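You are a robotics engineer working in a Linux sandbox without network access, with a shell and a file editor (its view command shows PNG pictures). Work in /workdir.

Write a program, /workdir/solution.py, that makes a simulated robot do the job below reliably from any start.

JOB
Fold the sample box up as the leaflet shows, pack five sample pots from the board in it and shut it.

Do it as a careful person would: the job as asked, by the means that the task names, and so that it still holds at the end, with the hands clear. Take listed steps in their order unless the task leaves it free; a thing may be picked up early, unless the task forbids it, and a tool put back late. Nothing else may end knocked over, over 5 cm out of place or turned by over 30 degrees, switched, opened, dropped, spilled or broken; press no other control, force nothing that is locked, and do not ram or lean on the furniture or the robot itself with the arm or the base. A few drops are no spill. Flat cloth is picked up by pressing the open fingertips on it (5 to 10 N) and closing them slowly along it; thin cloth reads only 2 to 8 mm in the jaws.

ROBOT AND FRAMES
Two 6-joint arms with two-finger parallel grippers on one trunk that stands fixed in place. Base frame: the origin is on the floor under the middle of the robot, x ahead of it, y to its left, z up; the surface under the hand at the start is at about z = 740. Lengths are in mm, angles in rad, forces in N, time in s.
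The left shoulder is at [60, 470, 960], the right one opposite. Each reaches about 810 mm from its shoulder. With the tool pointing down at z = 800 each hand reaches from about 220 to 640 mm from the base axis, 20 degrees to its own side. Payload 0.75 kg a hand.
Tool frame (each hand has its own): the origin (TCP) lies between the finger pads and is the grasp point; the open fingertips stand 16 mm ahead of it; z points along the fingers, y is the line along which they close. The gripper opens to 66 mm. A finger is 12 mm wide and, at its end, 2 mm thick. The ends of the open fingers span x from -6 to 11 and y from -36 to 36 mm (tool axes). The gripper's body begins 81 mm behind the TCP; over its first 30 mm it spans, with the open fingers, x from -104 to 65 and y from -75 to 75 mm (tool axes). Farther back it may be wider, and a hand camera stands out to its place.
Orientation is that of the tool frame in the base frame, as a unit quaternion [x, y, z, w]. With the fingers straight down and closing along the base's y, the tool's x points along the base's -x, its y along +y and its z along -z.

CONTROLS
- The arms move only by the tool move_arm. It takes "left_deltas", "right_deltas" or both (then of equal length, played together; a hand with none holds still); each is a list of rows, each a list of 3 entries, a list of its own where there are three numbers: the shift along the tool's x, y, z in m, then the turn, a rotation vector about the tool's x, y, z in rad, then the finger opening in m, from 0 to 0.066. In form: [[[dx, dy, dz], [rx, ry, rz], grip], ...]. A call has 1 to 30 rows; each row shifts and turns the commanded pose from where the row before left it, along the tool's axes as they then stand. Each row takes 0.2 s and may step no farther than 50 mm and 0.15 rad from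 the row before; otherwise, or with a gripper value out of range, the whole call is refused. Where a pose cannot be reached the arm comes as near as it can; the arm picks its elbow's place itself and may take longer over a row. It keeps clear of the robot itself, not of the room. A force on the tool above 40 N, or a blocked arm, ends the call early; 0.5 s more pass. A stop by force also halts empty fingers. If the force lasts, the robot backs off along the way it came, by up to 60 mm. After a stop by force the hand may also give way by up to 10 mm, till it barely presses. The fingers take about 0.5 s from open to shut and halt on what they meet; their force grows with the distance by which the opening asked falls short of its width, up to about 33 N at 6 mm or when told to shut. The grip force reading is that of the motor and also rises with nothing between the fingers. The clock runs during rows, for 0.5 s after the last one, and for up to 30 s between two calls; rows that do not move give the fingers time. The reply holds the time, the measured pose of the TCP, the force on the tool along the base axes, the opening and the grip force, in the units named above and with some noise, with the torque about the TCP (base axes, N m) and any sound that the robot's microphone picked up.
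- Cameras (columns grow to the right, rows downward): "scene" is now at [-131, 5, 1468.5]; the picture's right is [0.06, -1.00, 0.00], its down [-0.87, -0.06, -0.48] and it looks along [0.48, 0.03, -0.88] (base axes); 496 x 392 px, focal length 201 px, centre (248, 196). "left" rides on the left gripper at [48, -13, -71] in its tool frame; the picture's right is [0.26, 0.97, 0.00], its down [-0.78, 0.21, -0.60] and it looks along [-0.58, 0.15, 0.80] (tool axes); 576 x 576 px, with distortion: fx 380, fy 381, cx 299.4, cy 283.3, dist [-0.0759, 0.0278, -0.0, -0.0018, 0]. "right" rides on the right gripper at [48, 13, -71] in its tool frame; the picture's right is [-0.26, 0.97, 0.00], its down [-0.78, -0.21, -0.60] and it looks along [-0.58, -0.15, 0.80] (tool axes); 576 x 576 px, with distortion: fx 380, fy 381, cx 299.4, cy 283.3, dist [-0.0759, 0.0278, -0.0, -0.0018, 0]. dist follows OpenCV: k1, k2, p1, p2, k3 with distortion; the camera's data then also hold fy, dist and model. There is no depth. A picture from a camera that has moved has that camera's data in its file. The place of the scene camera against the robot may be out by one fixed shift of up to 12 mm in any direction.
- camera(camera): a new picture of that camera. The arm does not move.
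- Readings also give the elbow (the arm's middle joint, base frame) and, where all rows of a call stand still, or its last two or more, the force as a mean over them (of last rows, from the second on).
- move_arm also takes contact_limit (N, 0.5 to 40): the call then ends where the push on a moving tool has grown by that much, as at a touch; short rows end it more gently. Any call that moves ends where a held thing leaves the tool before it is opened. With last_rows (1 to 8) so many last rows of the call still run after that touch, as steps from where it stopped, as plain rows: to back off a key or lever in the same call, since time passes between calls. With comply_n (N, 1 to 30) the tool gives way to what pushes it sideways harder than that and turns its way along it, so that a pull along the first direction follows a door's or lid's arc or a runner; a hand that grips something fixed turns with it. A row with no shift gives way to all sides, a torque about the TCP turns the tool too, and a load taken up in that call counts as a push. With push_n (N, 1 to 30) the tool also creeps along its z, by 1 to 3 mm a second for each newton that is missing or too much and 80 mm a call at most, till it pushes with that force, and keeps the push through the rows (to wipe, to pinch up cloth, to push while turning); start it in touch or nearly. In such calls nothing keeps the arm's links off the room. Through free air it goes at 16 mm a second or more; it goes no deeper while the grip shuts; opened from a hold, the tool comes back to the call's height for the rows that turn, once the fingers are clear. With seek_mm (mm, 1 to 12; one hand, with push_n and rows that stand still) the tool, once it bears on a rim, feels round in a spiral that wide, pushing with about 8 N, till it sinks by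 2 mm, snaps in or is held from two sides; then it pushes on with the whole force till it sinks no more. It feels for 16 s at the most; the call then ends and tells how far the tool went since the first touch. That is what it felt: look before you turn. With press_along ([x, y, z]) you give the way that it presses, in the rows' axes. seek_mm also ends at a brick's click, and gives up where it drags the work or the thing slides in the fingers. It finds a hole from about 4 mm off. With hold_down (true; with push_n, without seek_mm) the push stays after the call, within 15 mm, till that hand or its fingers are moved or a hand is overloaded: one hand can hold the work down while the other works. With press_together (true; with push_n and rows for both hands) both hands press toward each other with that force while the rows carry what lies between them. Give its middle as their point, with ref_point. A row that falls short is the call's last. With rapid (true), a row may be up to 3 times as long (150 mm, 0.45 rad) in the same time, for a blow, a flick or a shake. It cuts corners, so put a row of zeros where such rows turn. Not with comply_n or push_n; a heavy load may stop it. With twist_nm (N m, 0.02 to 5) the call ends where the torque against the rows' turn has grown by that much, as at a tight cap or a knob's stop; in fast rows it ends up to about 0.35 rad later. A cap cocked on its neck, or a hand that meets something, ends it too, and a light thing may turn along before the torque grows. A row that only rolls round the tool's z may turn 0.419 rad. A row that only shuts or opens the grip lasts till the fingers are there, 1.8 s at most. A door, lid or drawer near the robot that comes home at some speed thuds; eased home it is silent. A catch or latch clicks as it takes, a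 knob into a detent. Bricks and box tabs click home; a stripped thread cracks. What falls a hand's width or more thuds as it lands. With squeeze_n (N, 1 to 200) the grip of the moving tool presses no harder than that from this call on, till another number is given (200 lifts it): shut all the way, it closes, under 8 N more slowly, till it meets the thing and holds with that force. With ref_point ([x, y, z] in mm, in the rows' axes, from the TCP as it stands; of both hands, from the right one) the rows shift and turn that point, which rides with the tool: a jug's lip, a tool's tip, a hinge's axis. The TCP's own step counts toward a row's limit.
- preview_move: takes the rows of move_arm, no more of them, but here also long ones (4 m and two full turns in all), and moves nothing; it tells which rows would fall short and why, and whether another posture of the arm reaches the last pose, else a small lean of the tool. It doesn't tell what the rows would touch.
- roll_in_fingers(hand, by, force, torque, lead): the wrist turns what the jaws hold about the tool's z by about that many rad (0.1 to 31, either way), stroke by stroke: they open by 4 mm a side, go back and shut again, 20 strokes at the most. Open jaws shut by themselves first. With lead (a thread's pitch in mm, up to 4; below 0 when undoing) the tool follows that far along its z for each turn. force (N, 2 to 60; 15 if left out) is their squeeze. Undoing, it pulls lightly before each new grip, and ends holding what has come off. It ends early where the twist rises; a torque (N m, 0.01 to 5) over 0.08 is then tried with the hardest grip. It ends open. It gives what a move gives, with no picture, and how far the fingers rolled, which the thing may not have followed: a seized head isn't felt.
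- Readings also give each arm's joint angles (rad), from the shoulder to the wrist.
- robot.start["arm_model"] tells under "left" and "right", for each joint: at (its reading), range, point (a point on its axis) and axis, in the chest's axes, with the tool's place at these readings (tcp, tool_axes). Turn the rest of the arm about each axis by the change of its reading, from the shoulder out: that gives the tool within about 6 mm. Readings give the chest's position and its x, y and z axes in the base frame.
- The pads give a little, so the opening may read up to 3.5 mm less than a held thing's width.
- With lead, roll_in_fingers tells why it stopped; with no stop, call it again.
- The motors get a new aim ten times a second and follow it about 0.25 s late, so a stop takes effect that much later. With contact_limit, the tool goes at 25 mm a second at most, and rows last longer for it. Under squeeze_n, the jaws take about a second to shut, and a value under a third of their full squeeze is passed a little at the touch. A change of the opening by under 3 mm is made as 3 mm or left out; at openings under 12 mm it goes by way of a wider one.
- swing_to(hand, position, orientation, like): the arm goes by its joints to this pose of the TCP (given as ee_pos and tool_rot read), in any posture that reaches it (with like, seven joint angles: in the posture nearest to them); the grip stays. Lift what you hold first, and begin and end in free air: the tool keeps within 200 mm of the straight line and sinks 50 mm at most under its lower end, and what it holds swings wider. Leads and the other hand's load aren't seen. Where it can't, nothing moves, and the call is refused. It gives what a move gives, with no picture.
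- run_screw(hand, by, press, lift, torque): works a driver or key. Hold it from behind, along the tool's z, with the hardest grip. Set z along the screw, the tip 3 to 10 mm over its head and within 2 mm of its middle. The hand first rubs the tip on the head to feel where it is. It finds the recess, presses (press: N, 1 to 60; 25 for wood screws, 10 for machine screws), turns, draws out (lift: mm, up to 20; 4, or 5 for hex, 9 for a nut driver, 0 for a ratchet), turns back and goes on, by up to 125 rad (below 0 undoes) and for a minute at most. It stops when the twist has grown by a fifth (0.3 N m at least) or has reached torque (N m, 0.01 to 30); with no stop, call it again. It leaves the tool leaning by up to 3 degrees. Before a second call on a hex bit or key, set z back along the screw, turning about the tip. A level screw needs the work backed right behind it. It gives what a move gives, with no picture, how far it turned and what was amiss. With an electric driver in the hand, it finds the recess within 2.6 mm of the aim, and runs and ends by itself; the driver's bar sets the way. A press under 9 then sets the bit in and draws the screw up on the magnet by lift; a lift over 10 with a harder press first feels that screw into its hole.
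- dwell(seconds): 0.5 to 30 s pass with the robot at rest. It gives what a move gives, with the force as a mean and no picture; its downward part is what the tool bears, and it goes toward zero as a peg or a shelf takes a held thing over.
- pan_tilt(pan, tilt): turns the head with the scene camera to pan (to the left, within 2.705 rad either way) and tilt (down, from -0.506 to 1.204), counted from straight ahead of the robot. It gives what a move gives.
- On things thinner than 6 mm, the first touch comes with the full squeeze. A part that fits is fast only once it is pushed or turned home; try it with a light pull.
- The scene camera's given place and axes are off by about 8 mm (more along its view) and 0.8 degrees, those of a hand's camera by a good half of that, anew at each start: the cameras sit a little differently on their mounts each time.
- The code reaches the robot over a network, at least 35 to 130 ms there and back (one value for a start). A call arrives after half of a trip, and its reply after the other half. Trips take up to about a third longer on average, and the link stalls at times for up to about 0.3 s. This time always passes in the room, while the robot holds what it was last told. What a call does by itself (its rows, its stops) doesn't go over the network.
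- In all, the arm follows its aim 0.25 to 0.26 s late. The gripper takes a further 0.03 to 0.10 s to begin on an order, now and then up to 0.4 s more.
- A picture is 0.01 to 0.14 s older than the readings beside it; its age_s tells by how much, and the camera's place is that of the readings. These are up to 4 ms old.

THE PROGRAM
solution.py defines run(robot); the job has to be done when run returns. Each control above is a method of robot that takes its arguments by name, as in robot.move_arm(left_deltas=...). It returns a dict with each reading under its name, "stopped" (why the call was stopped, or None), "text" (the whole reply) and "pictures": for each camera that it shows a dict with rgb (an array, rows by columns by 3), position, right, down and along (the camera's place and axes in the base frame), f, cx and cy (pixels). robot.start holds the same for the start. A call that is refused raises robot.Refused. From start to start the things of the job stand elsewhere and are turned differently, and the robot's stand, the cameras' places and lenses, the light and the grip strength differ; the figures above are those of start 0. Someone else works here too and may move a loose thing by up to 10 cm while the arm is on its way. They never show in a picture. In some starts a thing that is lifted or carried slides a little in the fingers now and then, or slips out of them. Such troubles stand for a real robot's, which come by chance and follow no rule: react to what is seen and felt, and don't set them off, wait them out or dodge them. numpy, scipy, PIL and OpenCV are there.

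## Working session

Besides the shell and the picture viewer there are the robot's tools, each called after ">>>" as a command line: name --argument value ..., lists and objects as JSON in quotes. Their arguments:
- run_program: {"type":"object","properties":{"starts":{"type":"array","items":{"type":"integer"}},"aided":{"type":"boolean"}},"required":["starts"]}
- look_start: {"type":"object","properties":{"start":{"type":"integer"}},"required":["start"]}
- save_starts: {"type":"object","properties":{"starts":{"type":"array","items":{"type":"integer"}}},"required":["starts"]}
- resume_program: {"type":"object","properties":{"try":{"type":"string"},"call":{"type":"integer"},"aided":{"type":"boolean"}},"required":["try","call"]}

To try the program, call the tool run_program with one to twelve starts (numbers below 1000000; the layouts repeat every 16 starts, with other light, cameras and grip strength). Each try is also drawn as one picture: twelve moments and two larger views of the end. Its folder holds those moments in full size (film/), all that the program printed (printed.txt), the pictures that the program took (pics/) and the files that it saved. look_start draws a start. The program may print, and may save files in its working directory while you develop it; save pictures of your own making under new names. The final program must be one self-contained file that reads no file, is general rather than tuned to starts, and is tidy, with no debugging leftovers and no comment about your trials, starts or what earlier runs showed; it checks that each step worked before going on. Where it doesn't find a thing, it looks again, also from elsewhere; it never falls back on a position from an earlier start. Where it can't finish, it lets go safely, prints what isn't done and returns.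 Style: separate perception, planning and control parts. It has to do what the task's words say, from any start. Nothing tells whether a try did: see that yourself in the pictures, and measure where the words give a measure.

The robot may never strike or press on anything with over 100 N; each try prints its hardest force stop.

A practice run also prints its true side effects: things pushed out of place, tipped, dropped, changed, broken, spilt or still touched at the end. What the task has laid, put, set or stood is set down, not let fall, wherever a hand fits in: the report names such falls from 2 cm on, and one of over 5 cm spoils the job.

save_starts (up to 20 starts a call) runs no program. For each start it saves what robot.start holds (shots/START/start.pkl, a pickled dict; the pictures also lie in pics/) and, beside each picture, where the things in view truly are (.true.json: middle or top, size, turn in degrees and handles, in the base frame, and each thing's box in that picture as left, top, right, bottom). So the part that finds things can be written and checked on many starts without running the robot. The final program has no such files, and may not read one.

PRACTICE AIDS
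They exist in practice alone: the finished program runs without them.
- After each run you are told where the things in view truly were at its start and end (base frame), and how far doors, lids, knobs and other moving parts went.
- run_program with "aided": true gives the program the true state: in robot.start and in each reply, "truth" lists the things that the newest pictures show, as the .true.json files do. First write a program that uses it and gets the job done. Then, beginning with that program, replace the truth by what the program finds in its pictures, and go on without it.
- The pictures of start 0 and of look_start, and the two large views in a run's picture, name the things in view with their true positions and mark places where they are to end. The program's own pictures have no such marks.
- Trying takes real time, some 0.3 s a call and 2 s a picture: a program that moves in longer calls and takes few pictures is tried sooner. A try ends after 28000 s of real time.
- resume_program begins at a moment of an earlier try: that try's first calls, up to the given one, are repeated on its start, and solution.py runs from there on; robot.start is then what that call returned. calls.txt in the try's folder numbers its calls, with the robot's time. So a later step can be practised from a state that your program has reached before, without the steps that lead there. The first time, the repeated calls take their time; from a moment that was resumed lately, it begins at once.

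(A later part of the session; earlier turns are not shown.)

>>> run_program --starts '[203,204,205,206,207,208,209,210,211,212,213,214]'

```text
start 203: the program ran to its end; ended at 1755 s after 733 calls; force stops 1, the hardest at 42 N; side effects: none; picture: runs/141_start203/film.png
truly, at the start (base frame, mm): sample box middle [327.0, 128.0, 741.0], turned -80.0 degrees; sample pot middle [309.0, -106.0, 761.0], turned 85.0 degrees; sample box inside top [329.0, 129.0, 743.0], turned -80.0 degrees; sample pot middle [311.0, -197.0, 761.0], turned 68.0 degrees; sample pot middle [235.0, -159.0, 761.0], turned 102.0 degrees; sample pot middle [387.0, -235.0, 761.0], turned 34.0 degrees; sample pot middle [385.0, -144.0, 761.0], turned 51.0 degrees; sample box right side middle [349.0, 4.0, 741.0], turned to 0.0 degrees (shut 90.0, open 0.0); sample box back wall middle [424.0, 146.0, 741.0], turned to -0.0 degrees (shut 90.0, open 0.0); sample box front wall middle [230.0, 111.0, 741.0], turned to -0.0 degrees (shut 90.0, open 0.0); sample box right back ear middle [446.0, 22.0, 741.0], turned to 0.0 degrees (shut 90.0, open 0.0); board middle [329.0, -161.0, 744.0], turned 64.0 degrees; sample box right front ear middle [251.0, -13.0, 741.0], turned to -0.0 degrees (shut 90.0, open 0.0); sample box left side middle [305.0, 253.0, 741.0], turned to 0.0 degrees (shut 90.0, open 0.0); sample box left back ear middle [401.0, 270.0, 741.0], turned to 0.0 degrees (shut 90.0, open 0.0); sample box left front ear middle [206.0, 235.0, 741.0], turned to -0.0 degrees (shut 90.0, open 0.0)
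truly, at the end (base frame, mm): sample box middle [388.0, 76.0, 741.0], turned 3.0 degrees; work light switch middle [200.0, -823.0, 1104.0], turned to -10.0 degrees (shut -10.0, open 10.0); work light swivel middle [200.0, -850.0, 1198.0], turned to -70.0 degrees (shut -90.0, open 90.0); box leaflet middle [562.0, 531.0, 873.0], turned -85.0 degrees; board middle [329.0, -161.0, 744.0], turned 64.0 degrees
truly, parts that move: sample box right side turns from 90 (shut) to 0 (open) degrees: 0 at the start, 0 to 143.4 on the way, 89.2 at the end; sample box back wall turns from 90 (shut) to 0 (open) degrees: -0 at the start, -0.5 to 90.5 on the way, 89.7 at the end; sample box front wall turns from 90 (shut) to 0 (open) degrees: -0 at the start, -0.2 to 91.5 on the way, 89.5 at the end; sample box right back ear turns from 90 (shut) to 0 (open) degrees: 0 at the start, -16.1 to 151 on the way, 89.6 at the end; sample box right front ear turns from 90 (shut) to 0 (open) degrees: -0 at the start, -15.7 to 139.6 on the way, 89.6 at the end; sample box left side turns from 90 (shut) to 0 (open) degrees: 0 at the start, 0 to 148.2 on the way, 89.9 at the end; sample box left back ear turns from 90 (shut) to 0 (open) degrees: 0 at the start, -28 to 147.8 on the way, 89.6 at the end; sample box left front ear turns from 90 (shut) to 0 (open) degrees: -0 at the start, -27.8 to 135.3 on the way, 89.6 at the end

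start 204: the program ran to its end; ended at 1727 s after 728 calls; force stops 0; side effects: none; picture: runs/141_start204/film.png
truly, at the start (base frame, mm): sample box middle [336.0, 204.0, 741.0], turned -102.0 degrees; sample pot middle [415.0, -126.0, 761.0], turned 168.0 degrees; sample box inside top [337.0, 203.0, 743.0], turned -102.0 degrees; sample pot middle [552.0, -64.0, 761.0], turned 117.0 degrees; sample pot middle [462.0, -55.0, 761.0], turned 134.0 degrees; sample pot middle [458.0, -205.0, 761.0], turned -175.0 degrees; sample pot middle [505.0, -134.0, 761.0], turned 151.0 degrees; sample box right side middle [310.0, 80.0, 741.0], turned to 0.0 degrees (shut 90.0, open 0.0); sample box right front ear middle [213.0, 100.0, 741.0], turned to -0.0 degrees (shut 90.0, open 0.0); board middle [472.0, -112.0, 744.0], turned 147.0 degrees; sample box front wall middle [239.0, 223.0, 741.0], turned to -0.0 degrees (shut 90.0, open 0.0); sample box wall top middle [211.0, 229.0, 741.0], turned to -0.0 degrees (shut 90.0, open 0.0); sample box inner wall middle [185.0, 234.0, 741.0], turned to -0.0 degrees (shut 90.0, open 0.0); sample box right back ear middle [407.0, 61.0, 741.0], turned to 0.0 degrees (shut 90.0, open 0.0); sample box back wall middle [432.0, 184.0, 741.0], turned to -0.0 degrees (shut 90.0, open 0.0); sample box left side middle [361.0, 327.0, 741.0], turned to 0.0 degrees (shut 90.0, open 0.0)
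truly, at the end (base frame, mm): sample box middle [351.0, 141.0, 741.0], turned -1.0 degrees
truly, parts that move: sample box right side turns from 90 (shut) to 0 (open) degrees: 0 at the start, 0 to 142.4 on the way, 90.7 at the end; sample box right front ear turns from 90 (shut) to 0 (open) degrees: -0 at the start, -13.2 to 140.2 on the way, 89.6 at the end; sample box front wall turns from 90 (shut) to 0 (open) degrees: -0 at the start, -0.2 to 90.7 on the way, 89.4 at the end; sample box wall top turns from 90 (shut) to 0 (open) degrees: -0 at the start, -0 to 106.6 on the way, 84.8 at the end; sample box inner wall turns from 90 (shut) to 0 (open) degrees: -0 at the start, -1.9 to 109 on the way, 94.3 at the end; sample box right back ear turns from 90 (shut) to 0 (open) degrees: 0 at the start, -13.5 to 151.1 on the way, 89.5 at the end; sample box back wall turns from 90 (shut) to 0 (open) degrees: -0 at the start, -0.8 to 90.6 on the way, 87.5 at the end; sample box left side turns from 90 (shut) to 0 (open) degrees: 0 at the start, 0 to 141.7 on the way, 90.6 at the end

start 205: the program ran to its end; ended at 1712 s after 733 calls; force stops 0; side effects: none; picture: runs/141_start205/film.png
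truly, at the start (base frame, mm): sample box middle [304.0, 293.0, 741.0], turned -96.0 degrees; sample pot middle [363.0, -121.0, 761.0], turned 157.0 degrees; sample box inside top [306.0, 292.0, 743.0], turned -96.0 degrees; sample pot middle [325.0, -196.0, 761.0], turned -169.0 degrees; sample pot middle [402.0, -45.0, 761.0], turned 123.0 degrees; sample pot middle [311.0, -46.0, 761.0], turned 140.0 degrees; sample pot middle [273.0, -122.0, 761.0], turned 174.0 degrees; board middle [328.0, -102.0, 744.0], turned 153.0 degrees; sample box back wall middle [402.0, 282.0, 741.0], turned to -0.0 degrees (shut 90.0, open 0.0); sample box lid middle [495.0, 272.0, 741.0], turned to -0.0 degrees (shut 90.0, open 0.0); sample box right back ear middle [388.0, 157.0, 741.0], turned to 0.0 degrees (shut 90.0, open 0.0); sample box left back ear middle [415.0, 407.0, 741.0], turned to 0.0 degrees (shut 90.0, open 0.0); sample box right side middle [290.0, 167.0, 741.0], turned to 0.0 degrees (shut 90.0, open 0.0); sample box left side middle [317.0, 418.0, 741.0], turned to 0.0 degrees (shut 90.0, open 0.0); sample box right lid wing middle [486.0, 157.0, 741.0], turned to 0.0 degrees (shut 90.0, open 0.0); sample box left lid wing middle [510.0, 387.0, 741.0], turned to 0.0 degrees (shut 90.0, open 0.0)
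truly, at the end (base frame, mm): box leaflet middle [557.0, 623.0, 873.0], turned -98.0 degrees
truly, parts that move: sample box back wall turns from 90 (shut) to 0 (open) degrees: -0 at the start, -0.3 to 90.5 on the way, 87.5 at the end; sample box lid turns from 90 (shut) to 0 (open) degrees: -0 at the start, -0.7 to 93 on the way, 93 at the end; sample box right back ear turns from 90 (shut) to 0 (open) degrees: 0 at the start, -17.8 to 145.8 on the way, 89.4 at the end; sample box left back ear turns from 90 (shut) to 0 (open) degrees: 0 at the start, -27.8 to 150.6 on the way, 89.4 at the end; sample box right side turns from 90 (shut) to 0 (open) degrees: 0 at the start, 0 to 144.1 on the way, 89.5 at the end; sample box left side turns from 90 (shut) to 0 (open) degrees: 0 at the start, 0 to 148.2 on the way, 89.9 at the end; sample box right lid wing turns from 90 (shut) to 0 (open) degrees: 0 at the start, 0 to 172 on the way, 101.3 at the end; sample box left lid wing turns from 90 (shut) to 0 (open) degrees: 0 at the start, 0 to 169.7 on the way, 99.7 at the end

start 206: the program ran to its end; ended at 1651 s after 674 calls; force stops 1, the hardest at 40 N; side effects: none; picture: runs/141_start206/film.png
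truly, at the start (base frame, mm): sample box middle [338.0, 290.0, 741.0], turned -123.0 degrees; sample pot middle [368.0, -85.0, 761.0], turned -78.0 degrees; sample box inside top [340.0, 289.0, 743.0], turned -123.0 degrees; sample pot middle [421.0, -158.0, 761.0], turned -61.0 degrees; sample pot middle [452.0, -73.0, 761.0], turned -44.0 degrees; sample pot middle [284.0, -97.0, 761.0], turned -112.0 degrees; sample pot middle [337.0, -170.0, 761.0], turned -95.0 degrees; sample box right back ear middle [351.0, 130.0, 741.0], turned to 0.0 degrees (shut 90.0, open 0.0); board middle [374.0, -125.0, 744.0], turned -82.0 degrees; sample box right side middle [269.0, 184.0, 741.0], turned to 0.0 degrees (shut 90.0, open 0.0); sample box right lid wing middle [437.0, 86.0, 741.0], turned to 0.0 degrees (shut 90.0, open 0.0); sample box back wall middle [421.0, 235.0, 741.0], turned to -0.0 degrees (shut 90.0, open 0.0); sample box lid middle [499.0, 184.0, 741.0], turned to 0.0 degrees (shut 90.0, open 0.0); sample box front wall middle [256.0, 344.0, 741.0], turned to -0.0 degrees (shut 90.0, open 0.0); sample box wall top middle [232.0, 359.0, 741.0], turned to -0.0 degrees (shut 90.0, open 0.0); sample box lid flap middle [573.0, 135.0, 741.0], turned to 0.0 degrees (shut 90.0, open 0.0)
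truly, at the end (base frame, mm): sample box middle [411.0, 110.0, 741.0], turned 2.0 degrees
truly, parts that move: sample box right back ear turns from 90 (shut) to 0 (open) degrees: 0 at the start, -13 to 147.6 on the way, 89.4 at the end; sample box right side turns from 90 (shut) to 0 (open) degrees: 0 at the start, 0 to 142.2 on the way, 89.6 at the end; sample box right lid wing turns from 90 (shut) to 0 (open) degrees: 0 at the start, 0 to 169.4 on the way, 99.9 at the end; sample box back wall turns from 90 (shut) to 0 (open) degrees: -0 at the start, -0.3 to 90.6 on the way, 87.5 at the end; sample box lid turns from 90 (shut) to 0 (open) degrees: 0 at the start, -1 to 92.7 on the way, 92.5 at the end; sample box front wall turns from 90 (shut) to 0 (open) degrees: -0 at the start, -0.1 to 90.6 on the way, 89.5 at the end; sample box wall top turns from 90 (shut) to 0 (open) degrees: -0 at the start, -0 to 98.1 on the way, 81.9 at the end; sample box lid flap turns from 90 (shut) to 0 (open) degrees: 0 at the start, -4.6 to 114.8 on the way, 87.2 at the end

start 207: the program ran to its end; ended at 1794 s after 756 calls; force stops 0; side effects: none; picture: runs/141_start207/film.png
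truly, at the start (base frame, mm): sample box middle [381.0, 261.0, 741.0], turned -51.0 degrees; sample pot middle [469.0, -88.0, 761.0], turned 134.0 degrees; sample box inside top [382.0, 262.0, 743.0], turned -51.0 degrees; sample pot middle [513.0, -167.0, 761.0], turned 151.0 degrees; sample pot middle [423.0, -159.0, 761.0], turned 168.0 degrees; sample pot middle [467.0, -238.0, 761.0], turned -175.0 degrees; sample pot middle [559.0, -95.0, 761.0], turned 117.0 degrees; sample box right front ear middle [382.0, 100.0, 741.0], turned to -0.0 degrees (shut 90.0, open 0.0); sample box right side middle [460.0, 162.0, 741.0], turned to 0.0 degrees (shut 90.0, open 0.0); sample box front wall middle [304.0, 199.0, 741.0], turned to -0.0 degrees (shut 90.0, open 0.0); sample box wall top middle [282.0, 181.0, 741.0], turned to -0.0 degrees (shut 90.0, open 0.0); sample box inner wall middle [261.0, 164.0, 741.0], turned to -0.0 degrees (shut 90.0, open 0.0); board middle [479.0, -145.0, 744.0], turned 147.0 degrees; sample box right back ear middle [537.0, 224.0, 741.0], turned to 0.0 degrees (shut 90.0, open 0.0); sample box back wall middle [458.0, 322.0, 741.0], turned to -0.0 degrees (shut 90.0, open 0.0); sample box left front ear middle [224.0, 296.0, 741.0], turned to -0.0 degrees (shut 90.0, open 0.0)
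truly, at the end (base frame, mm): sample box middle [430.0, 101.0, 741.0], turned 0.0 degrees
truly, parts that move: sample box right front ear turns from 90 (shut) to 0 (open) degrees: -0 at the start, -14.3 to 147 on the way, 89.6 at the end; sample box right side turns from 90 (shut) to 0 (open) degrees: 0 at the start, 0 to 142.9 on the way, 89.3 at the end; sample box front wall turns from 90 (shut) to 0 (open) degrees: -0 at the start, -0.1 to 90.6 on the way, 89.4 at the end; sample box wall top turns from 90 (shut) to 0 (open) degrees: -0 at the start, -0 to 101.8 on the way, 85 at the end; sample box inner wall turns from 90 (shut) to 0 (open) degrees: -0 at the start, -0.2 to 109.4 on the way, 94.1 at the end; sample box right back ear turns from 90 (shut) to 0 (open) degrees: 0 at the start, -14.5 to 144.8 on the way, 89.4 at the end; sample box back wall turns from 90 (shut) to 0 (open) degrees: -0 at the start, -0.5 to 90.6 on the way, 87.5 at the end; sample box left front ear turns from 90 (shut) to 0 (open) degrees: -0 at the start, -27.9 to 145.4 on the way, 89.6 at the end

start 208: the program ran to its end; ended at 1634 s after 688 calls; force stops 0; side effects: none; picture: runs/141_start208/film.png
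truly, at the start (base frame, mm): sample box middle [409.0, 206.0, 741.0], turned -19.0 degrees; sample pot middle [424.0, -297.0, 761.0], turned -157.0 degrees; sample box inside top [409.0, 208.0, 743.0], turned -19.0 degrees; sample pot middle [445.0, -215.0, 761.0], turned 169.0 degrees; sample pot middle [357.0, -236.0, 761.0], turned -174.0 degrees; sample pot middle [467.0, -133.0, 761.0], turned 135.0 degrees; sample pot middle [378.0, -154.0, 761.0], turned 152.0 degrees; board middle [406.0, -205.0, 744.0], turned 165.0 degrees; sample box wall top middle [369.0, 86.0, 741.0], turned to -0.0 degrees (shut 90.0, open 0.0); sample box inner wall middle [360.0, 60.0, 741.0], turned to -0.0 degrees (shut 90.0, open 0.0); sample box front wall middle [377.0, 112.0, 741.0], turned to -0.0 degrees (shut 90.0, open 0.0); sample box left front ear middle [258.0, 151.0, 741.0], turned to -0.0 degrees (shut 90.0, open 0.0); sample box right front ear middle [497.0, 71.0, 741.0], turned to -0.0 degrees (shut 90.0, open 0.0); sample box left side middle [289.0, 246.0, 741.0], turned to 0.0 degrees (shut 90.0, open 0.0); sample box right side middle [529.0, 166.0, 741.0], turned to 0.0 degrees (shut 90.0, open 0.0); sample box back wall middle [440.0, 300.0, 741.0], turned to -0.0 degrees (shut 90.0, open 0.0)
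truly, at the end (base frame, mm): sample box inside top [345.0, 153.0, 743.0], turned -34.0 degrees; board middle [406.0, -205.0, 744.0], turned 165.0 degrees
truly, parts that move: sample box wall top turns from 90 (shut) to 0 (open) degrees: -0 at the start, -0 to 103 on the way, 85.1 at the end; sample box inner wall turns from 90 (shut) to 0 (open) degrees: -0 at the start, -2.8 to 108.7 on the way, 94.1 at the end; sample box front wall turns from 90 (shut) to 0 (open) degrees: -0 at the start, -0.3 to 90.8 on the way, 89.4 at the end; sample box left front ear turns from 90 (shut) to 0 (open) degrees: -0 at the start, -16.7 to 134.2 on the way, 89.6 at the end; sample box right front ear turns from 90 (shut) to 0 (open) degrees: -0 at the start, -16.6 to 147.7 on the way, 89.6 at the end; sample box left side turns from 90 (shut) to 0 (open) degrees: 0 at the start, 0 to 143.8 on the way, 89.4 at the end; sample box right side turns from 90 (shut) to 0 (open) degrees: 0 at the start, 0 to 143.8 on the way, 90 at the end; sample box back wall turns from 90 (shut) to 0 (open) degrees: -0 at the start, -0.9 to 90.6 on the way, 87.5 at the end

start 209: the program ran to its end; ended at 1689 s after 714 calls; force stops 1, the hardest at 40 N; side effects: none; picture: runs/141_start209/film.png
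truly, at the start (base frame, mm): sample box middle [315.0, 135.0, 741.0], turned -98.0 degrees; sample pot middle [314.0, -292.0, 761.0], turned -177.0 degrees; sample box inside top [316.0, 135.0, 743.0], turned -98.0 degrees; sample pot middle [412.0, -152.0, 761.0], turned 115.0 degrees; sample pot middle [322.0, -141.0, 761.0], turned 132.0 degrees; sample pot middle [363.0, -222.0, 761.0], turned 149.0 degrees; sample pot middle [273.0, -211.0, 761.0], turned 166.0 degrees; sample box right side middle [297.0, 10.0, 741.0], turned to 0.0 degrees (shut 90.0, open 0.0); sample box right front ear middle [198.0, 24.0, 741.0], turned to -0.0 degrees (shut 90.0, open 0.0); sample box right back ear middle [395.0, -3.0, 741.0], turned to 0.0 degrees (shut 90.0, open 0.0); sample box front wall middle [217.0, 149.0, 741.0], turned to -0.0 degrees (shut 90.0, open 0.0); sample box back wall middle [413.0, 122.0, 741.0], turned to -0.0 degrees (shut 90.0, open 0.0); sample box wall top middle [189.0, 153.0, 741.0], turned to -0.0 degrees (shut 90.0, open 0.0); sample box inner wall middle [162.0, 157.0, 741.0], turned to -0.0 degrees (shut 90.0, open 0.0); board middle [330.0, -199.0, 744.0], turned 145.0 degrees; sample box right lid wing middle [492.0, -6.0, 741.0], turned to 0.0 degrees (shut 90.0, open 0.0)
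truly, at the end (base frame, mm): sample box middle [417.0, 100.0, 741.0], turned -2.0 degrees; work light swivel middle [200.0, -800.0, 1198.0], turned to -70.0 degrees (shut -90.0, open 90.0); board middle [338.0, -210.0, 744.0], turned 140.0 degrees; work light head middle [201.0, -800.0, 1293.0], turned to 35.0 degrees (shut -45.0, open 45.0)
truly, parts that move: sample box right side turns from 90 (shut) to 0 (open) degrees: 0 at the start, 0 to 144 on the way, 89.8 at the end; sample box right front ear turns from 90 (shut) to 0 (open) degrees: -0 at the start, -17.2 to 141.4 on the way, 89.6 at the end; sample box right back ear turns from 90 (shut) to 0 (open) degrees: 0 at the start, -17.5 to 145.2 on the way, 89.4 at the end; sample box front wall turns from 90 (shut) to 0 (open) degrees: -0 at the start, -0.3 to 90.5 on the way, 89.4 at the end; sample box back wall turns from 90 (shut) to 0 (open) degrees: -0 at the start, -0.8 to 90.6 on the way, 87.5 at the end; sample box wall top turns from 90 (shut) to 0 (open) degrees: -0 at the start, -0 to 103.5 on the way, 84.2 at the end; sample box inner wall turns from 90 (shut) to 0 (open) degrees: -0 at the start, -0.2 to 109.6 on the way, 94.9 at the end; sample box right lid wing turns from 90 (shut) to 0 (open) degrees: 0 at the start, 0 to 169.1 on the way, 99.7 at the end

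start 210: the program ran to its end; ended at 2424 s after 950 calls; force stops 0; side effects: none; picture: runs/141_start210/film.png
truly, at the start (base frame, mm): sample box middle [295.0, 114.0, 741.0], turned -119.0 degrees; sample pot middle [453.0, -335.0, 761.0], turned -144.0 degrees; sample box inside top [297.0, 113.0, 743.0], turned -119.0 degrees; sample pot middle [458.0, -165.0, 761.0], turned 148.0 degrees; sample pot middle [374.0, -290.0, 761.0], turned -161.0 degrees; sample pot middle [455.0, -250.0, 761.0], turned -178.0 degrees; sample pot middle [377.0, -205.0, 761.0], turned 165.0 degrees; sample box back wall middle [381.0, 65.0, 741.0], turned to -0.0 degrees (shut 90.0, open 0.0); sample box right back ear middle [319.0, -44.0, 741.0], turned to 0.0 degrees (shut 90.0, open 0.0); sample box lid middle [463.0, 19.0, 741.0], turned to 0.0 degrees (shut 90.0, open 0.0); sample box right side middle [233.0, 4.0, 741.0], turned to 0.0 degrees (shut 90.0, open 0.0); sample box left back ear middle [442.0, 175.0, 741.0], turned to 0.0 degrees (shut 90.0, open 0.0); sample box left side middle [357.0, 223.0, 741.0], turned to 0.0 degrees (shut 90.0, open 0.0); sample box right lid wing middle [408.0, -83.0, 741.0], turned to 0.0 degrees (shut 90.0, open 0.0); sample box front wall middle [209.0, 162.0, 741.0], turned to -0.0 degrees (shut 90.0, open 0.0); sample box left lid wing middle [522.0, 118.0, 741.0], turned to 0.0 degrees (shut 90.0, open 0.0)
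truly, at the end (base frame, mm): sample box middle [620.0, 109.0, 741.0], turned 70.0 degrees; sample pot middle [622.0, 111.0, 755.0], turned -150.0 degrees; sample box inside top [618.0, 110.0, 743.0], turned 70.0 degrees; sample pot middle [606.0, 172.0, 755.0], turned -3.0 degrees; sample pot middle [374.0, -290.0, 761.0], turned -161.0 degrees; sample pot middle [455.0, -250.0, 761.0], turned -178.0 degrees; sample pot middle [453.0, -335.0, 761.0], turned -144.0 degrees; board middle [416.0, -249.0, 744.0], turned 178.0 degrees; box leaflet middle [566.0, 495.0, 873.0], turned -96.0 degrees
truly, parts that move: sample box back wall turns from 90 (shut) to 0 (open) degrees: -0 at the start, -0.8 to 83.2 on the way, 36.8 at the end; sample box right back ear turns from 90 (shut) to 0 (open) degrees: 0 at the start, -16.5 to 145 on the way, 84.7 at the end; sample box lid turns from 90 (shut) to 0 (open) degrees: 0 at the start, -0.1 to 16.6 on the way, 3.6 at the end; sample box right side turns from 90 (shut) to 0 (open) degrees: 0 at the start, 0 to 143.6 on the way, 88.9 at the end; sample box left back ear turns from 90 (shut) to 0 (open) degrees: 0 at the start, -23.3 to 146.6 on the way, 85.8 at the end; sample box left side turns from 90 (shut) to 0 (open) degrees: 0 at the start, 0 to 146.2 on the way, 89.7 at the end; sample box right lid wing turns from 90 (shut) to 0 (open) degrees: 0 at the start, 0 to 169.3 on the way, 100.2 at the end; sample box front wall turns from 90 (shut) to 0 (open) degrees: -0 at the start, -0.1 to 90.5 on the way, 89.4 at the end
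Giving up: no pot is in sight and in reach. Not done: pots, lid.

start 211: the program ran to its end; ended at 1515 s after 623 calls; force stops 0; side effects: none; picture: runs/141_start211/film.png
truly, at the start (base frame, mm): sample box middle [341.0, 211.0, 741.0], turned -88.0 degrees; sample pot middle [330.0, -129.0, 761.0], turned 37.0 degrees; sample box inside top [342.0, 211.0, 743.0], turned -88.0 degrees; sample pot middle [283.0, -58.0, 761.0], turned 71.0 degrees; sample pot middle [373.0, -50.0, 761.0], turned 54.0 degrees; sample pot middle [377.0, -200.0, 761.0], turned 3.0 degrees; sample pot middle [420.0, -121.0, 761.0], turned 20.0 degrees; board middle [363.0, -107.0, 744.0], turned 33.0 degrees; sample box right side middle [344.0, 85.0, 741.0], turned to 0.0 degrees (shut 90.0, open 0.0); sample box right front ear middle [244.0, 82.0, 741.0], turned to -0.0 degrees (shut 90.0, open 0.0); sample box right back ear middle [442.0, 88.0, 741.0], turned to 0.0 degrees (shut 90.0, open 0.0); sample box front wall middle [242.0, 208.0, 741.0], turned to -0.0 degrees (shut 90.0, open 0.0); sample box back wall middle [439.0, 214.0, 741.0], turned to -0.0 degrees (shut 90.0, open 0.0); sample box right lid wing middle [539.0, 101.0, 741.0], turned to 0.0 degrees (shut 90.0, open 0.0); sample box left side middle [337.0, 337.0, 741.0], turned to 0.0 degrees (shut 90.0, open 0.0); sample box lid middle [533.0, 217.0, 741.0], turned to 0.0 degrees (shut 90.0, open 0.0)
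truly, at the end (base frame, mm): sample box middle [334.0, 149.0, 741.0], turned -1.0 degrees
truly, parts that move: sample box right side turns from 90 (shut) to 0 (open) degrees: 0 at the start, 0 to 142.7 on the way, 89.2 at the end; sample box right front ear turns from 90 (shut) to 0 (open) degrees: -0 at the start, -13.8 to 137.4 on the way, 89.6 at the end; sample box right back ear turns from 90 (shut) to 0 (open) degrees: 0 at the start, -14.1 to 145.2 on the way, 89.6 at the end; sample box front wall turns from 90 (shut) to 0 (open) degrees: -0 at the start, -0.1 to 90.7 on the way, 89.5 at the end; sample box back wall turns from 90 (shut) to 0 (open) degrees: -0 at the start, -0.7 to 90.6 on the way, 89.9 at the end; sample box right lid wing turns from 90 (shut) to 0 (open) degrees: 0 at the start, 0 to 172 on the way, 101.5 at the end; sample box left side turns from 90 (shut) to 0 (open) degrees: 0 at the start, 0 to 146.4 on the way, 89.5 at the end; sample box lid turns from 90 (shut) to 0 (open) degrees: 0 at the start, -1 to 90.7 on the way, 90.7 at the end

start 212: the program ran to its end; ended at 1521 s after 641 calls; force stops 0; side effects: none; picture: runs/141_start212/film.png
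truly, at the start (base frame, mm): sample box middle [350.0, 170.0, 741.0], turned -4.0 degrees; sample pot middle [398.0, -191.0, 761.0], turned 113.0 degrees; sample box inside top [350.0, 171.0, 743.0], turned -4.0 degrees; sample pot middle [347.0, -258.0, 761.0], turned 147.0 degrees; sample pot middle [295.0, -326.0, 761.0], turned -179.0 degrees; sample pot middle [257.0, -244.0, 761.0], turned 164.0 degrees; sample pot middle [309.0, -176.0, 761.0], turned 130.0 degrees; sample box inner wall middle [339.0, 16.0, 741.0], turned to -0.0 degrees (shut 90.0, open 0.0); sample box wall top middle [341.0, 43.0, 741.0], turned to -0.0 degrees (shut 90.0, open 0.0); sample box front wall middle [343.0, 71.0, 741.0], turned to -0.0 degrees (shut 90.0, open 0.0); sample box left front ear middle [217.0, 80.0, 741.0], turned to -0.0 degrees (shut 90.0, open 0.0); board middle [315.0, -234.0, 744.0], turned 143.0 degrees; sample box left side middle [224.0, 179.0, 741.0], turned to 0.0 degrees (shut 90.0, open 0.0); sample box right front ear middle [468.0, 61.0, 741.0], turned to -0.0 degrees (shut 90.0, open 0.0); sample box right side middle [476.0, 160.0, 741.0], turned to 0.0 degrees (shut 90.0, open 0.0); sample box back wall middle [358.0, 268.0, 741.0], turned to -0.0 degrees (shut 90.0, open 0.0)
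truly, at the end (base frame, mm): work light switch middle [200.0, -823.0, 1104.0], turned to -10.0 degrees (shut -10.0, open 10.0); board middle [315.0, -234.0, 744.0], turned 143.0 degrees; work light swivel middle [200.0, -850.0, 1198.0], turned to -70.0 degrees (shut -90.0, open 90.0)
truly, parts that move: sample box inner wall turns from 90 (shut) to 0 (open) degrees: -0 at the start, -1.9 to 109.6 on the way, 96.5 at the end; sample box wall top turns from 90 (shut) to 0 (open) degrees: -0 at the start, -0 to 107 on the way, 82.6 at the end; sample box front wall turns from 90 (shut) to 0 (open) degrees: -0 at the start, -0.1 to 90.8 on the way, 89.5 at the end; sample box left front ear turns from 90 (shut) to 0 (open) degrees: -0 at the start, -16.4 to 147.2 on the way, 89.6 at the end; sample box left side turns from 90 (shut) to 0 (open) degrees: 0 at the start, 0 to 143.6 on the way, 89.2 at the end; sample box right front ear turns from 90 (shut) to 0 (open) degrees: -0 at the start, -14.4 to 143 on the way, 89.6 at the end; sample box right side turns from 90 (shut) to 0 (open) degrees: 0 at the start, 0 to 143 on the way, 89.5 at the end; sample box back wall turns from 90 (shut) to 0 (open) degrees: -0 at the start, -0.4 to 90.5 on the way, 87.4 at the end

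start 213: the program ran to its end; ended at 2486 s after 1073 calls; force stops 0; side effects: none; picture: runs/141_start213/film.png
truly, at the start (base frame, mm): sample box middle [301.0, 221.0, 741.0], turned 27.0 degrees; sample pot middle [240.0, -67.0, 761.0], turned 65.0 degrees; sample box inside top [300.0, 223.0, 743.0], turned 27.0 degrees; sample pot middle [318.0, -219.0, 761.0], turned -3.0 degrees; sample pot middle [370.0, -144.0, 761.0], turned 14.0 degrees; sample pot middle [331.0, -69.0, 761.0], turned 48.0 degrees; sample pot middle [279.0, -143.0, 761.0], turned 31.0 degrees; sample box front wall middle [345.0, 133.0, 741.0], turned to -0.0 degrees (shut 90.0, open 0.0); board middle [315.0, -125.0, 744.0], turned 27.0 degrees; sample box wall top middle [358.0, 108.0, 741.0], turned to -0.0 degrees (shut 90.0, open 0.0); sample box right front ear middle [458.0, 189.0, 741.0], turned to -0.0 degrees (shut 90.0, open 0.0); sample box right side middle [413.0, 278.0, 741.0], turned to 0.0 degrees (shut 90.0, open 0.0); sample box inner wall middle [370.0, 84.0, 741.0], turned to -0.0 degrees (shut 90.0, open 0.0); sample box back wall middle [256.0, 309.0, 741.0], turned to -0.0 degrees (shut 90.0, open 0.0); sample box right back ear middle [368.0, 366.0, 741.0], turned to 0.0 degrees (shut 90.0, open 0.0); sample box left front ear middle [234.0, 75.0, 741.0], turned to -0.0 degrees (shut 90.0, open 0.0)
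truly, at the end (base frame, mm): sample box middle [430.0, 101.0, 741.0], turned -7.0 degrees; sample pot middle [487.0, 124.0, 755.0], turned -158.0 degrees; sample box inside top [430.0, 103.0, 743.0], turned -7.0 degrees; sample pot middle [380.0, 138.0, 755.0], turned -71.0 degrees; sample pot middle [433.0, 101.0, 755.0], turned 34.0 degrees; sample pot middle [477.0, 67.0, 755.0], turned 61.0 degrees; sample pot middle [374.0, 82.0, 755.0], turned 30.0 degrees
truly, parts that move: sample box front wall turns from 90 (shut) to 0 (open) degrees: -0 at the start, -0.1 to 90.5 on the way, 89.5 at the end; sample box wall top turns from 90 (shut) to 0 (open) degrees: -0 at the start, -0 to 98 on the way, 83.1 at the end; sample box right front ear turns from 90 (shut) to 0 (open) degrees: -0 at the start, -19.5 to 149.1 on the way, 90.1 at the end; sample box right side turns from 90 (shut) to 0 (open) degrees: 0 at the start, 0 to 144.9 on the way, 89.1 at the end; sample box inner wall turns from 90 (shut) to 0 (open) degrees: -0 at the start, -0.1 to 109.8 on the way, 96 at the end; sample box back wall turns from 90 (shut) to 0 (open) degrees: -0 at the start, -0.7 to 90.5 on the way, 51.7 at the end; sample box right back ear turns from 90 (shut) to 0 (open) degrees: 0 at the start, -19.8 to 145.6 on the way, 86.5 at the end; sample box left front ear turns from 90 (shut) to 0 (open) degrees: -0 at the start, -23.3 to 147.5 on the way, 89.6 at the end
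Giving up: the box is not where it was. Not done: lid.

start 214: the program ran to its end; ended at 1573 s after 664 calls; force stops 1, the hardest at 40 N; side effects: none; picture: runs/141_start214/film.png
truly, at the start (base frame, mm): sample box middle [370.0, 233.0, 741.0], turned -65.0 degrees; sample pot middle [491.0, -49.0, 761.0], turned -165.0 degrees; sample box inside top [371.0, 233.0, 743.0], turned -65.0 degrees; sample pot middle [404.0, -22.0, 761.0], turned 178.0 degrees; sample pot middle [506.0, -132.0, 761.0], turned -131.0 degrees; sample pot middle [420.0, -105.0, 761.0], turned -148.0 degrees; sample pot middle [475.0, 35.0, 761.0], turned 161.0 degrees; board middle [451.0, -56.0, 744.0], turned -169.0 degrees; sample box front wall middle [280.0, 190.0, 741.0], turned to -0.0 degrees (shut 90.0, open 0.0); sample box wall top middle [255.0, 178.0, 741.0], turned to -0.0 degrees (shut 90.0, open 0.0); sample box back wall middle [459.0, 275.0, 741.0], turned to -0.0 degrees (shut 90.0, open 0.0); sample box right side middle [424.0, 118.0, 741.0], turned to 0.0 degrees (shut 90.0, open 0.0); sample box left side middle [316.0, 347.0, 741.0], turned to 0.0 degrees (shut 90.0, open 0.0); sample box inner wall middle [230.0, 167.0, 741.0], turned to -0.0 degrees (shut 90.0, open 0.0); sample box right front ear middle [333.0, 76.0, 741.0], turned to -0.0 degrees (shut 90.0, open 0.0); sample box left front ear middle [225.0, 304.0, 741.0], turned to -0.0 degrees (shut 90.0, open 0.0)
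truly, at the end (base frame, mm): 
truly, parts that move: sample box front wall turns from 90 (shut) to 0 (open) degrees: -0 at the start, -0.2 to 90.7 on the way, 89.4 at the end; sample box wall top turns from 90 (shut) to 0 (open) degrees: -0 at the start, -0 to 98.1 on the way, 83.3 at the end; sample box back wall turns from 90 (shut) to 0 (open) degrees: -0 at the start, -1 to 90.5 on the way, 87.3 at the end; sample box right side turns from 90 (shut) to 0 (open) degrees: 0 at the start, 0 to 143.4 on the way, 89.5 at the end; sample box left side turns from 90 (shut) to 0 (open) degrees: 0 at the start, 0 to 147.5 on the way, 89.7 at the end; sample box inner wall turns from 90 (shut) to 0 (open) degrees: -0 at the start, -0.2 to 109.1 on the way, 95.8 at the end; sample box right front ear turns from 90 (shut) to 0 (open) degrees: -0 at the start, -15.4 to 137.3 on the way, 89.6 at the end; sample box left front ear turns from 90 (shut) to 0 (open) degrees: -0 at the start, -26.6 to 142.6 on the way, 89.6 at the end
```

View /workdir/runs/141_start210/film.png

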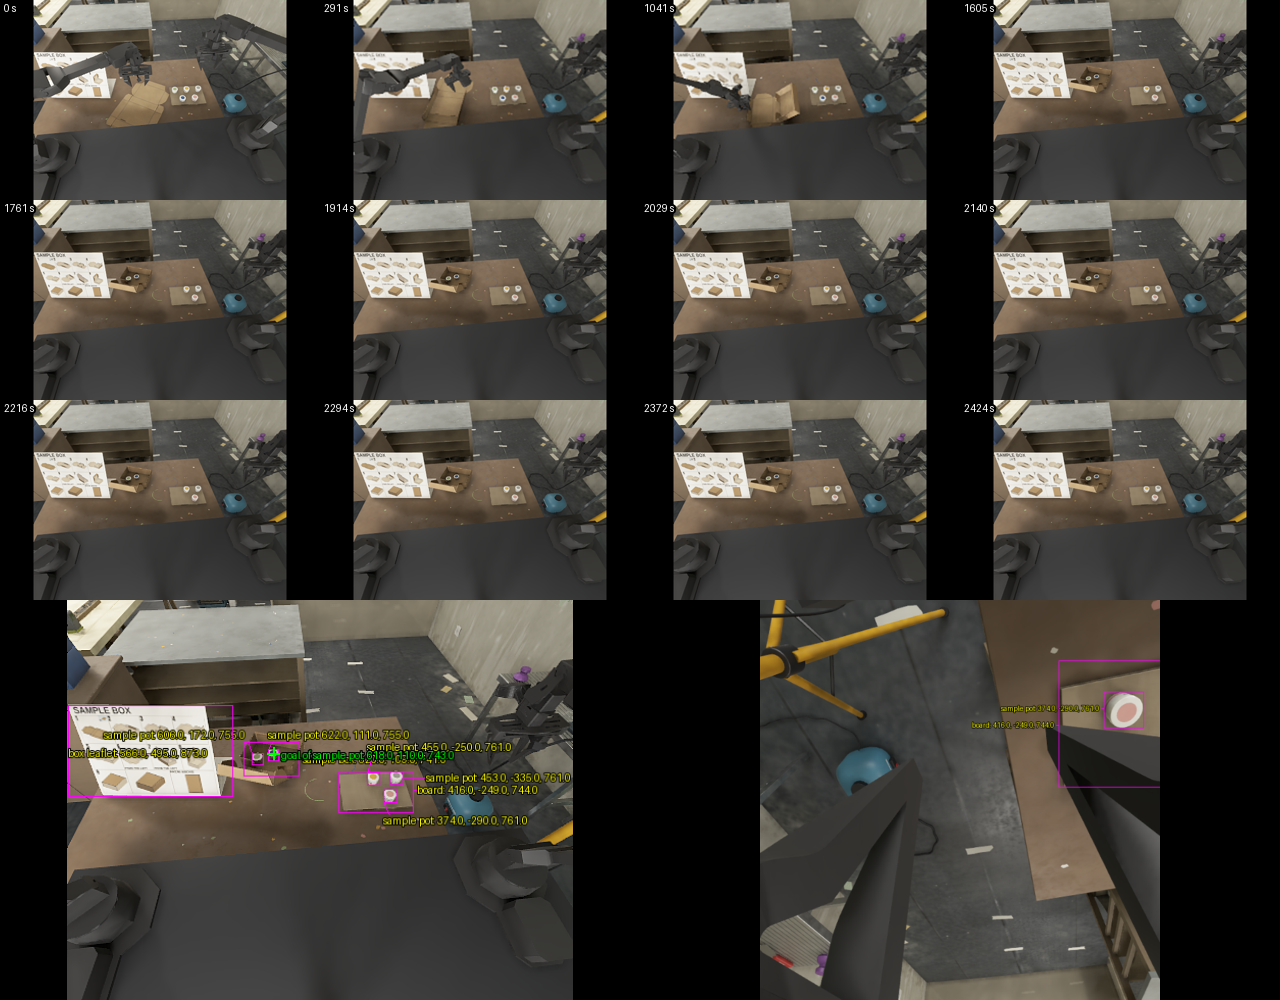

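View /workdir/runs/141_start213/film.png

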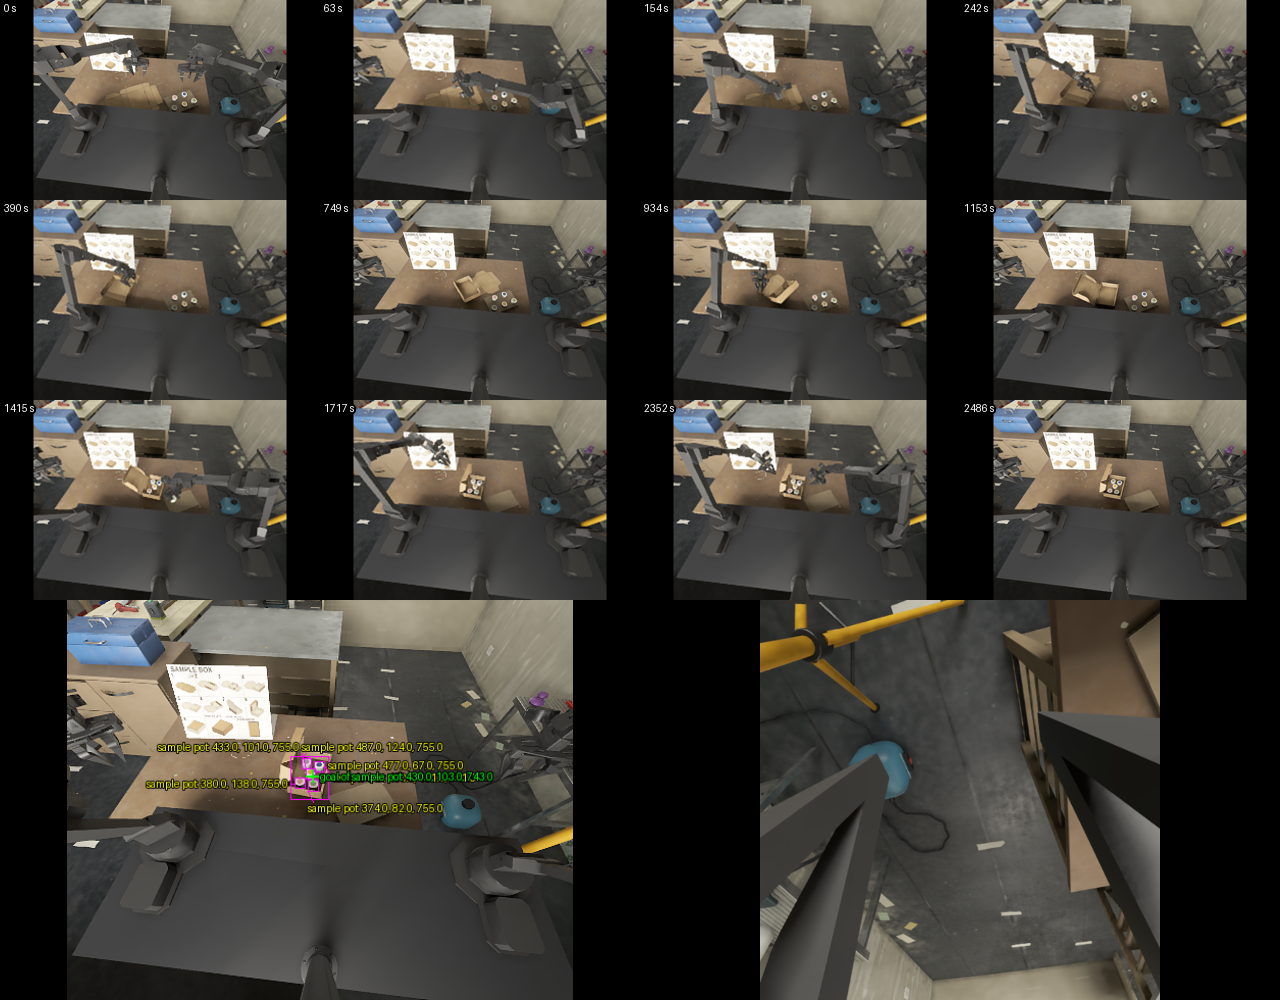

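```bash
cd /workdir && ls runs/141_start213 runs/141_start213/film | head -40; ls runs/141_start213/pics | wc -l; ls runs/141_start213/pics | grep png | tail -80 | tr '\n' ' '; echo; ls runs/141_start210/pics | grep png | tr '\n' ' '; cat mont.py
```

```text
runs/141_start213:
calls.txt
film
film.png
pics
printed.txt
solution.py

runs/141_start213/film:
00_0s.png
01_63s.png
02_154s.png
03_242s.png
04_390s.png
05_749s.png
06_934s.png
07_1153s.png
08_1415s.png
09_1717s.png
10_2352s.png
11_2486s.png
348
557_left.png 561_left.png 567_right.png 570_right.png 579_right.png 585_left.png 588_left.png 595_left.png 599_left.png 604_right.png 608_right.png 617_right.png 623_left.png 626_left.png 633_left.png 637_left.png 642_right.png 645_right.png 655_right.png 661_left.png 664_left.png 671_left.png 675_left.png 678_left.png 681_scene.png 685_right.png 689_left.png 705_left.png 710_left.png 715_left.png 718_left.png 721_left.png 726_right.png 730_left.png 738_left.png 743_right.png 747_left.png 756_left.png 761_right.png 765_left.png 773_left.png 778_right.png 782_left.png 791_left.png 796_right.png 800_left.png 808_left.png 813_right.png 817_left.png 825_left.png 831_right.png 835_left.png 843_left.png 848_right.png 852_left.png 860_left.png 865_right.png 869_left.png 878_left.png 883_right.png 887_left.png 895_left.png 900_right.png 904_left.png 912_left.png 917_right.png 922_left.png 930_left.png 935_right.png 939_left.png 947_left.png 952_right.png 956_left.png 964_left.png 970_right.png 974_left.png 982_left.png 987_right.png 991_left.png 999_left.png 
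000_left.png 000_right.png 000_scene.png 007_scene.png 011_left.png 016_left.png 020_left.png 024_left.png 030_right.png 034_right.png 039_right.png 043_right.png 048_scene.png 053_left.png 087_left.png 091_scene.png 096_left.png 1001_scene.png 1003_scene.png 104_left.png 108_left.png 139_left.png 145_left.png 167_left.png 170_scene.png 174_left.png 182_left.png 186_left.png 207_left.png 212_left.png 233_left.png 239_right.png 261_left.png 265_left.png 271_left.png 277_right.png 285_left.png 289_scene.png 293_left.png 300_left.png 305_left.png 312_left.png 316_left.png 323_left.png 331_left.png 368_left.png 371_scene.png 375_left.png 385_right.png 391_left.png 398_left.png 404_left.png 428_left.png 432_left.png 435_left.png 440_left.png 450_left.png 454_left.png 481_left.png 484_scene.png 488_left.png 496_left.png 500_left.png 531_left.png 536_left.png 545_left.png 548_left.png 552_scene.png 554_scene.png 558_right.png 561_right.png 570_right.png 575_left.png 578_left.png 585_left.png 589_left.png 596_right.png 599_right.png 608_right.png 613_left.png 616_left.png 623_left.png 627_left.png 634_left.png 637_left.png 641_scene.png 643_scene.png 649_left.png 652_left.png 656_scene.png 658_scene.png 664_left.png 667_left.png 671_scene.png 673_scene.png 679_left.png 682_left.png 686_scene.png 688_scene.png 694_left.png 697_left.png 701_scene.png 703_scene.png 709_left.png 712_left.png 716_scene.png 718_scene.png 724_left.png 727_left.png 731_scene.png 733_scene.png 739_left.png 742_left.png 746_scene.png 748_scene.png 754_left.png 757_left.png 761_scene.png 763_scene.png 769_left.png 772_left.png 776_scene.png 778_scene.png 784_left.png 787_left.png 791_scene.png 793_scene.png 799_left.png 802_left.png 806_scene.png 808_scene.png 814_left.png 817_left.png 821_scene.png 823_scene.png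 829_left.png 832_left.png 836_scene.png 838_scene.png 844_left.png 847_left.png 851_scene.png 853_scene.png 859_left.png 862_left.png 866_scene.png 868_scene.png 874_left.png 877_left.png 881_scene.png 883_scene.png 889_left.png 892_left.png 896_scene.png 898_scene.png 904_left.png 907_left.png 911_scene.png 913_scene.png 919_left.png 922_left.png 926_scene.png 928_scene.png 934_left.png 937_left.png 941_scene.png 943_scene.png 949_left.png 952_left.png 956_scene.png 958_scene.png 964_left.png 967_left.png 971_scene.png 973_scene.png 979_left.png 982_left.png 986_scene.png 988_scene.png 994_left.png 997_left.png import cv2,numpy as np,glob,sys
def mont(ims,cols,scale=1.0,out='tmp/a.png'):
    H=max(i.shape[0] for i in ims);W=max(i.shape[1] for i in ims)
    ims=[np.pad(i,((0,H-i.shape[0]),(0,W-i.shape[1]),(0,0))) for i in ims]
    while len(ims)%cols: ims.append(ims[0]*0)
    g=np.vstack([np.hstack(ims[i:i+cols]) for i in range(0,len(ims),cols)])
    if scale!=1: g=cv2.resize(g,None,fx=scale,fy=scale,interpolation=cv2.INTER_AREA if scale<1 else cv2.INTER_CUBIC)
    cv2.imwrite(out,g)
if __name__=='__main__':
    # mont.py run pattern slice cols scale
    run=glob.glob(f'runs/{int(sys.argv[1]):03d}_*')[0]
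    fs=sorted(glob.glob(f'{run}/pics/*{sys.argv[2]}.png'))
    fs=eval('fs['+sys.argv[3]+']') if ':' in sys.argv[3] else [fs[int(i)] for i in sys.argv[3].split(',')]
    ims=[]
    for f in fs:
        im=cv2.imread(f)
        if 'scene' in f:
            im=cv2.resize(im[60:300,110:390],(576,494),interpolation=cv2.INTER_CUBIC)
        else: im=im[::-1,::-1].copy()
        im=(255*(im/255.)**0.75).astype(np.uint8)
        cv2.putText(im,f.split('/')[-1][:-4],(5,25),0,0.8,(0,255,255),2); ims.append(im)
    mont(ims,int(sys.argv[4]),float(sys.argv[5]))
```

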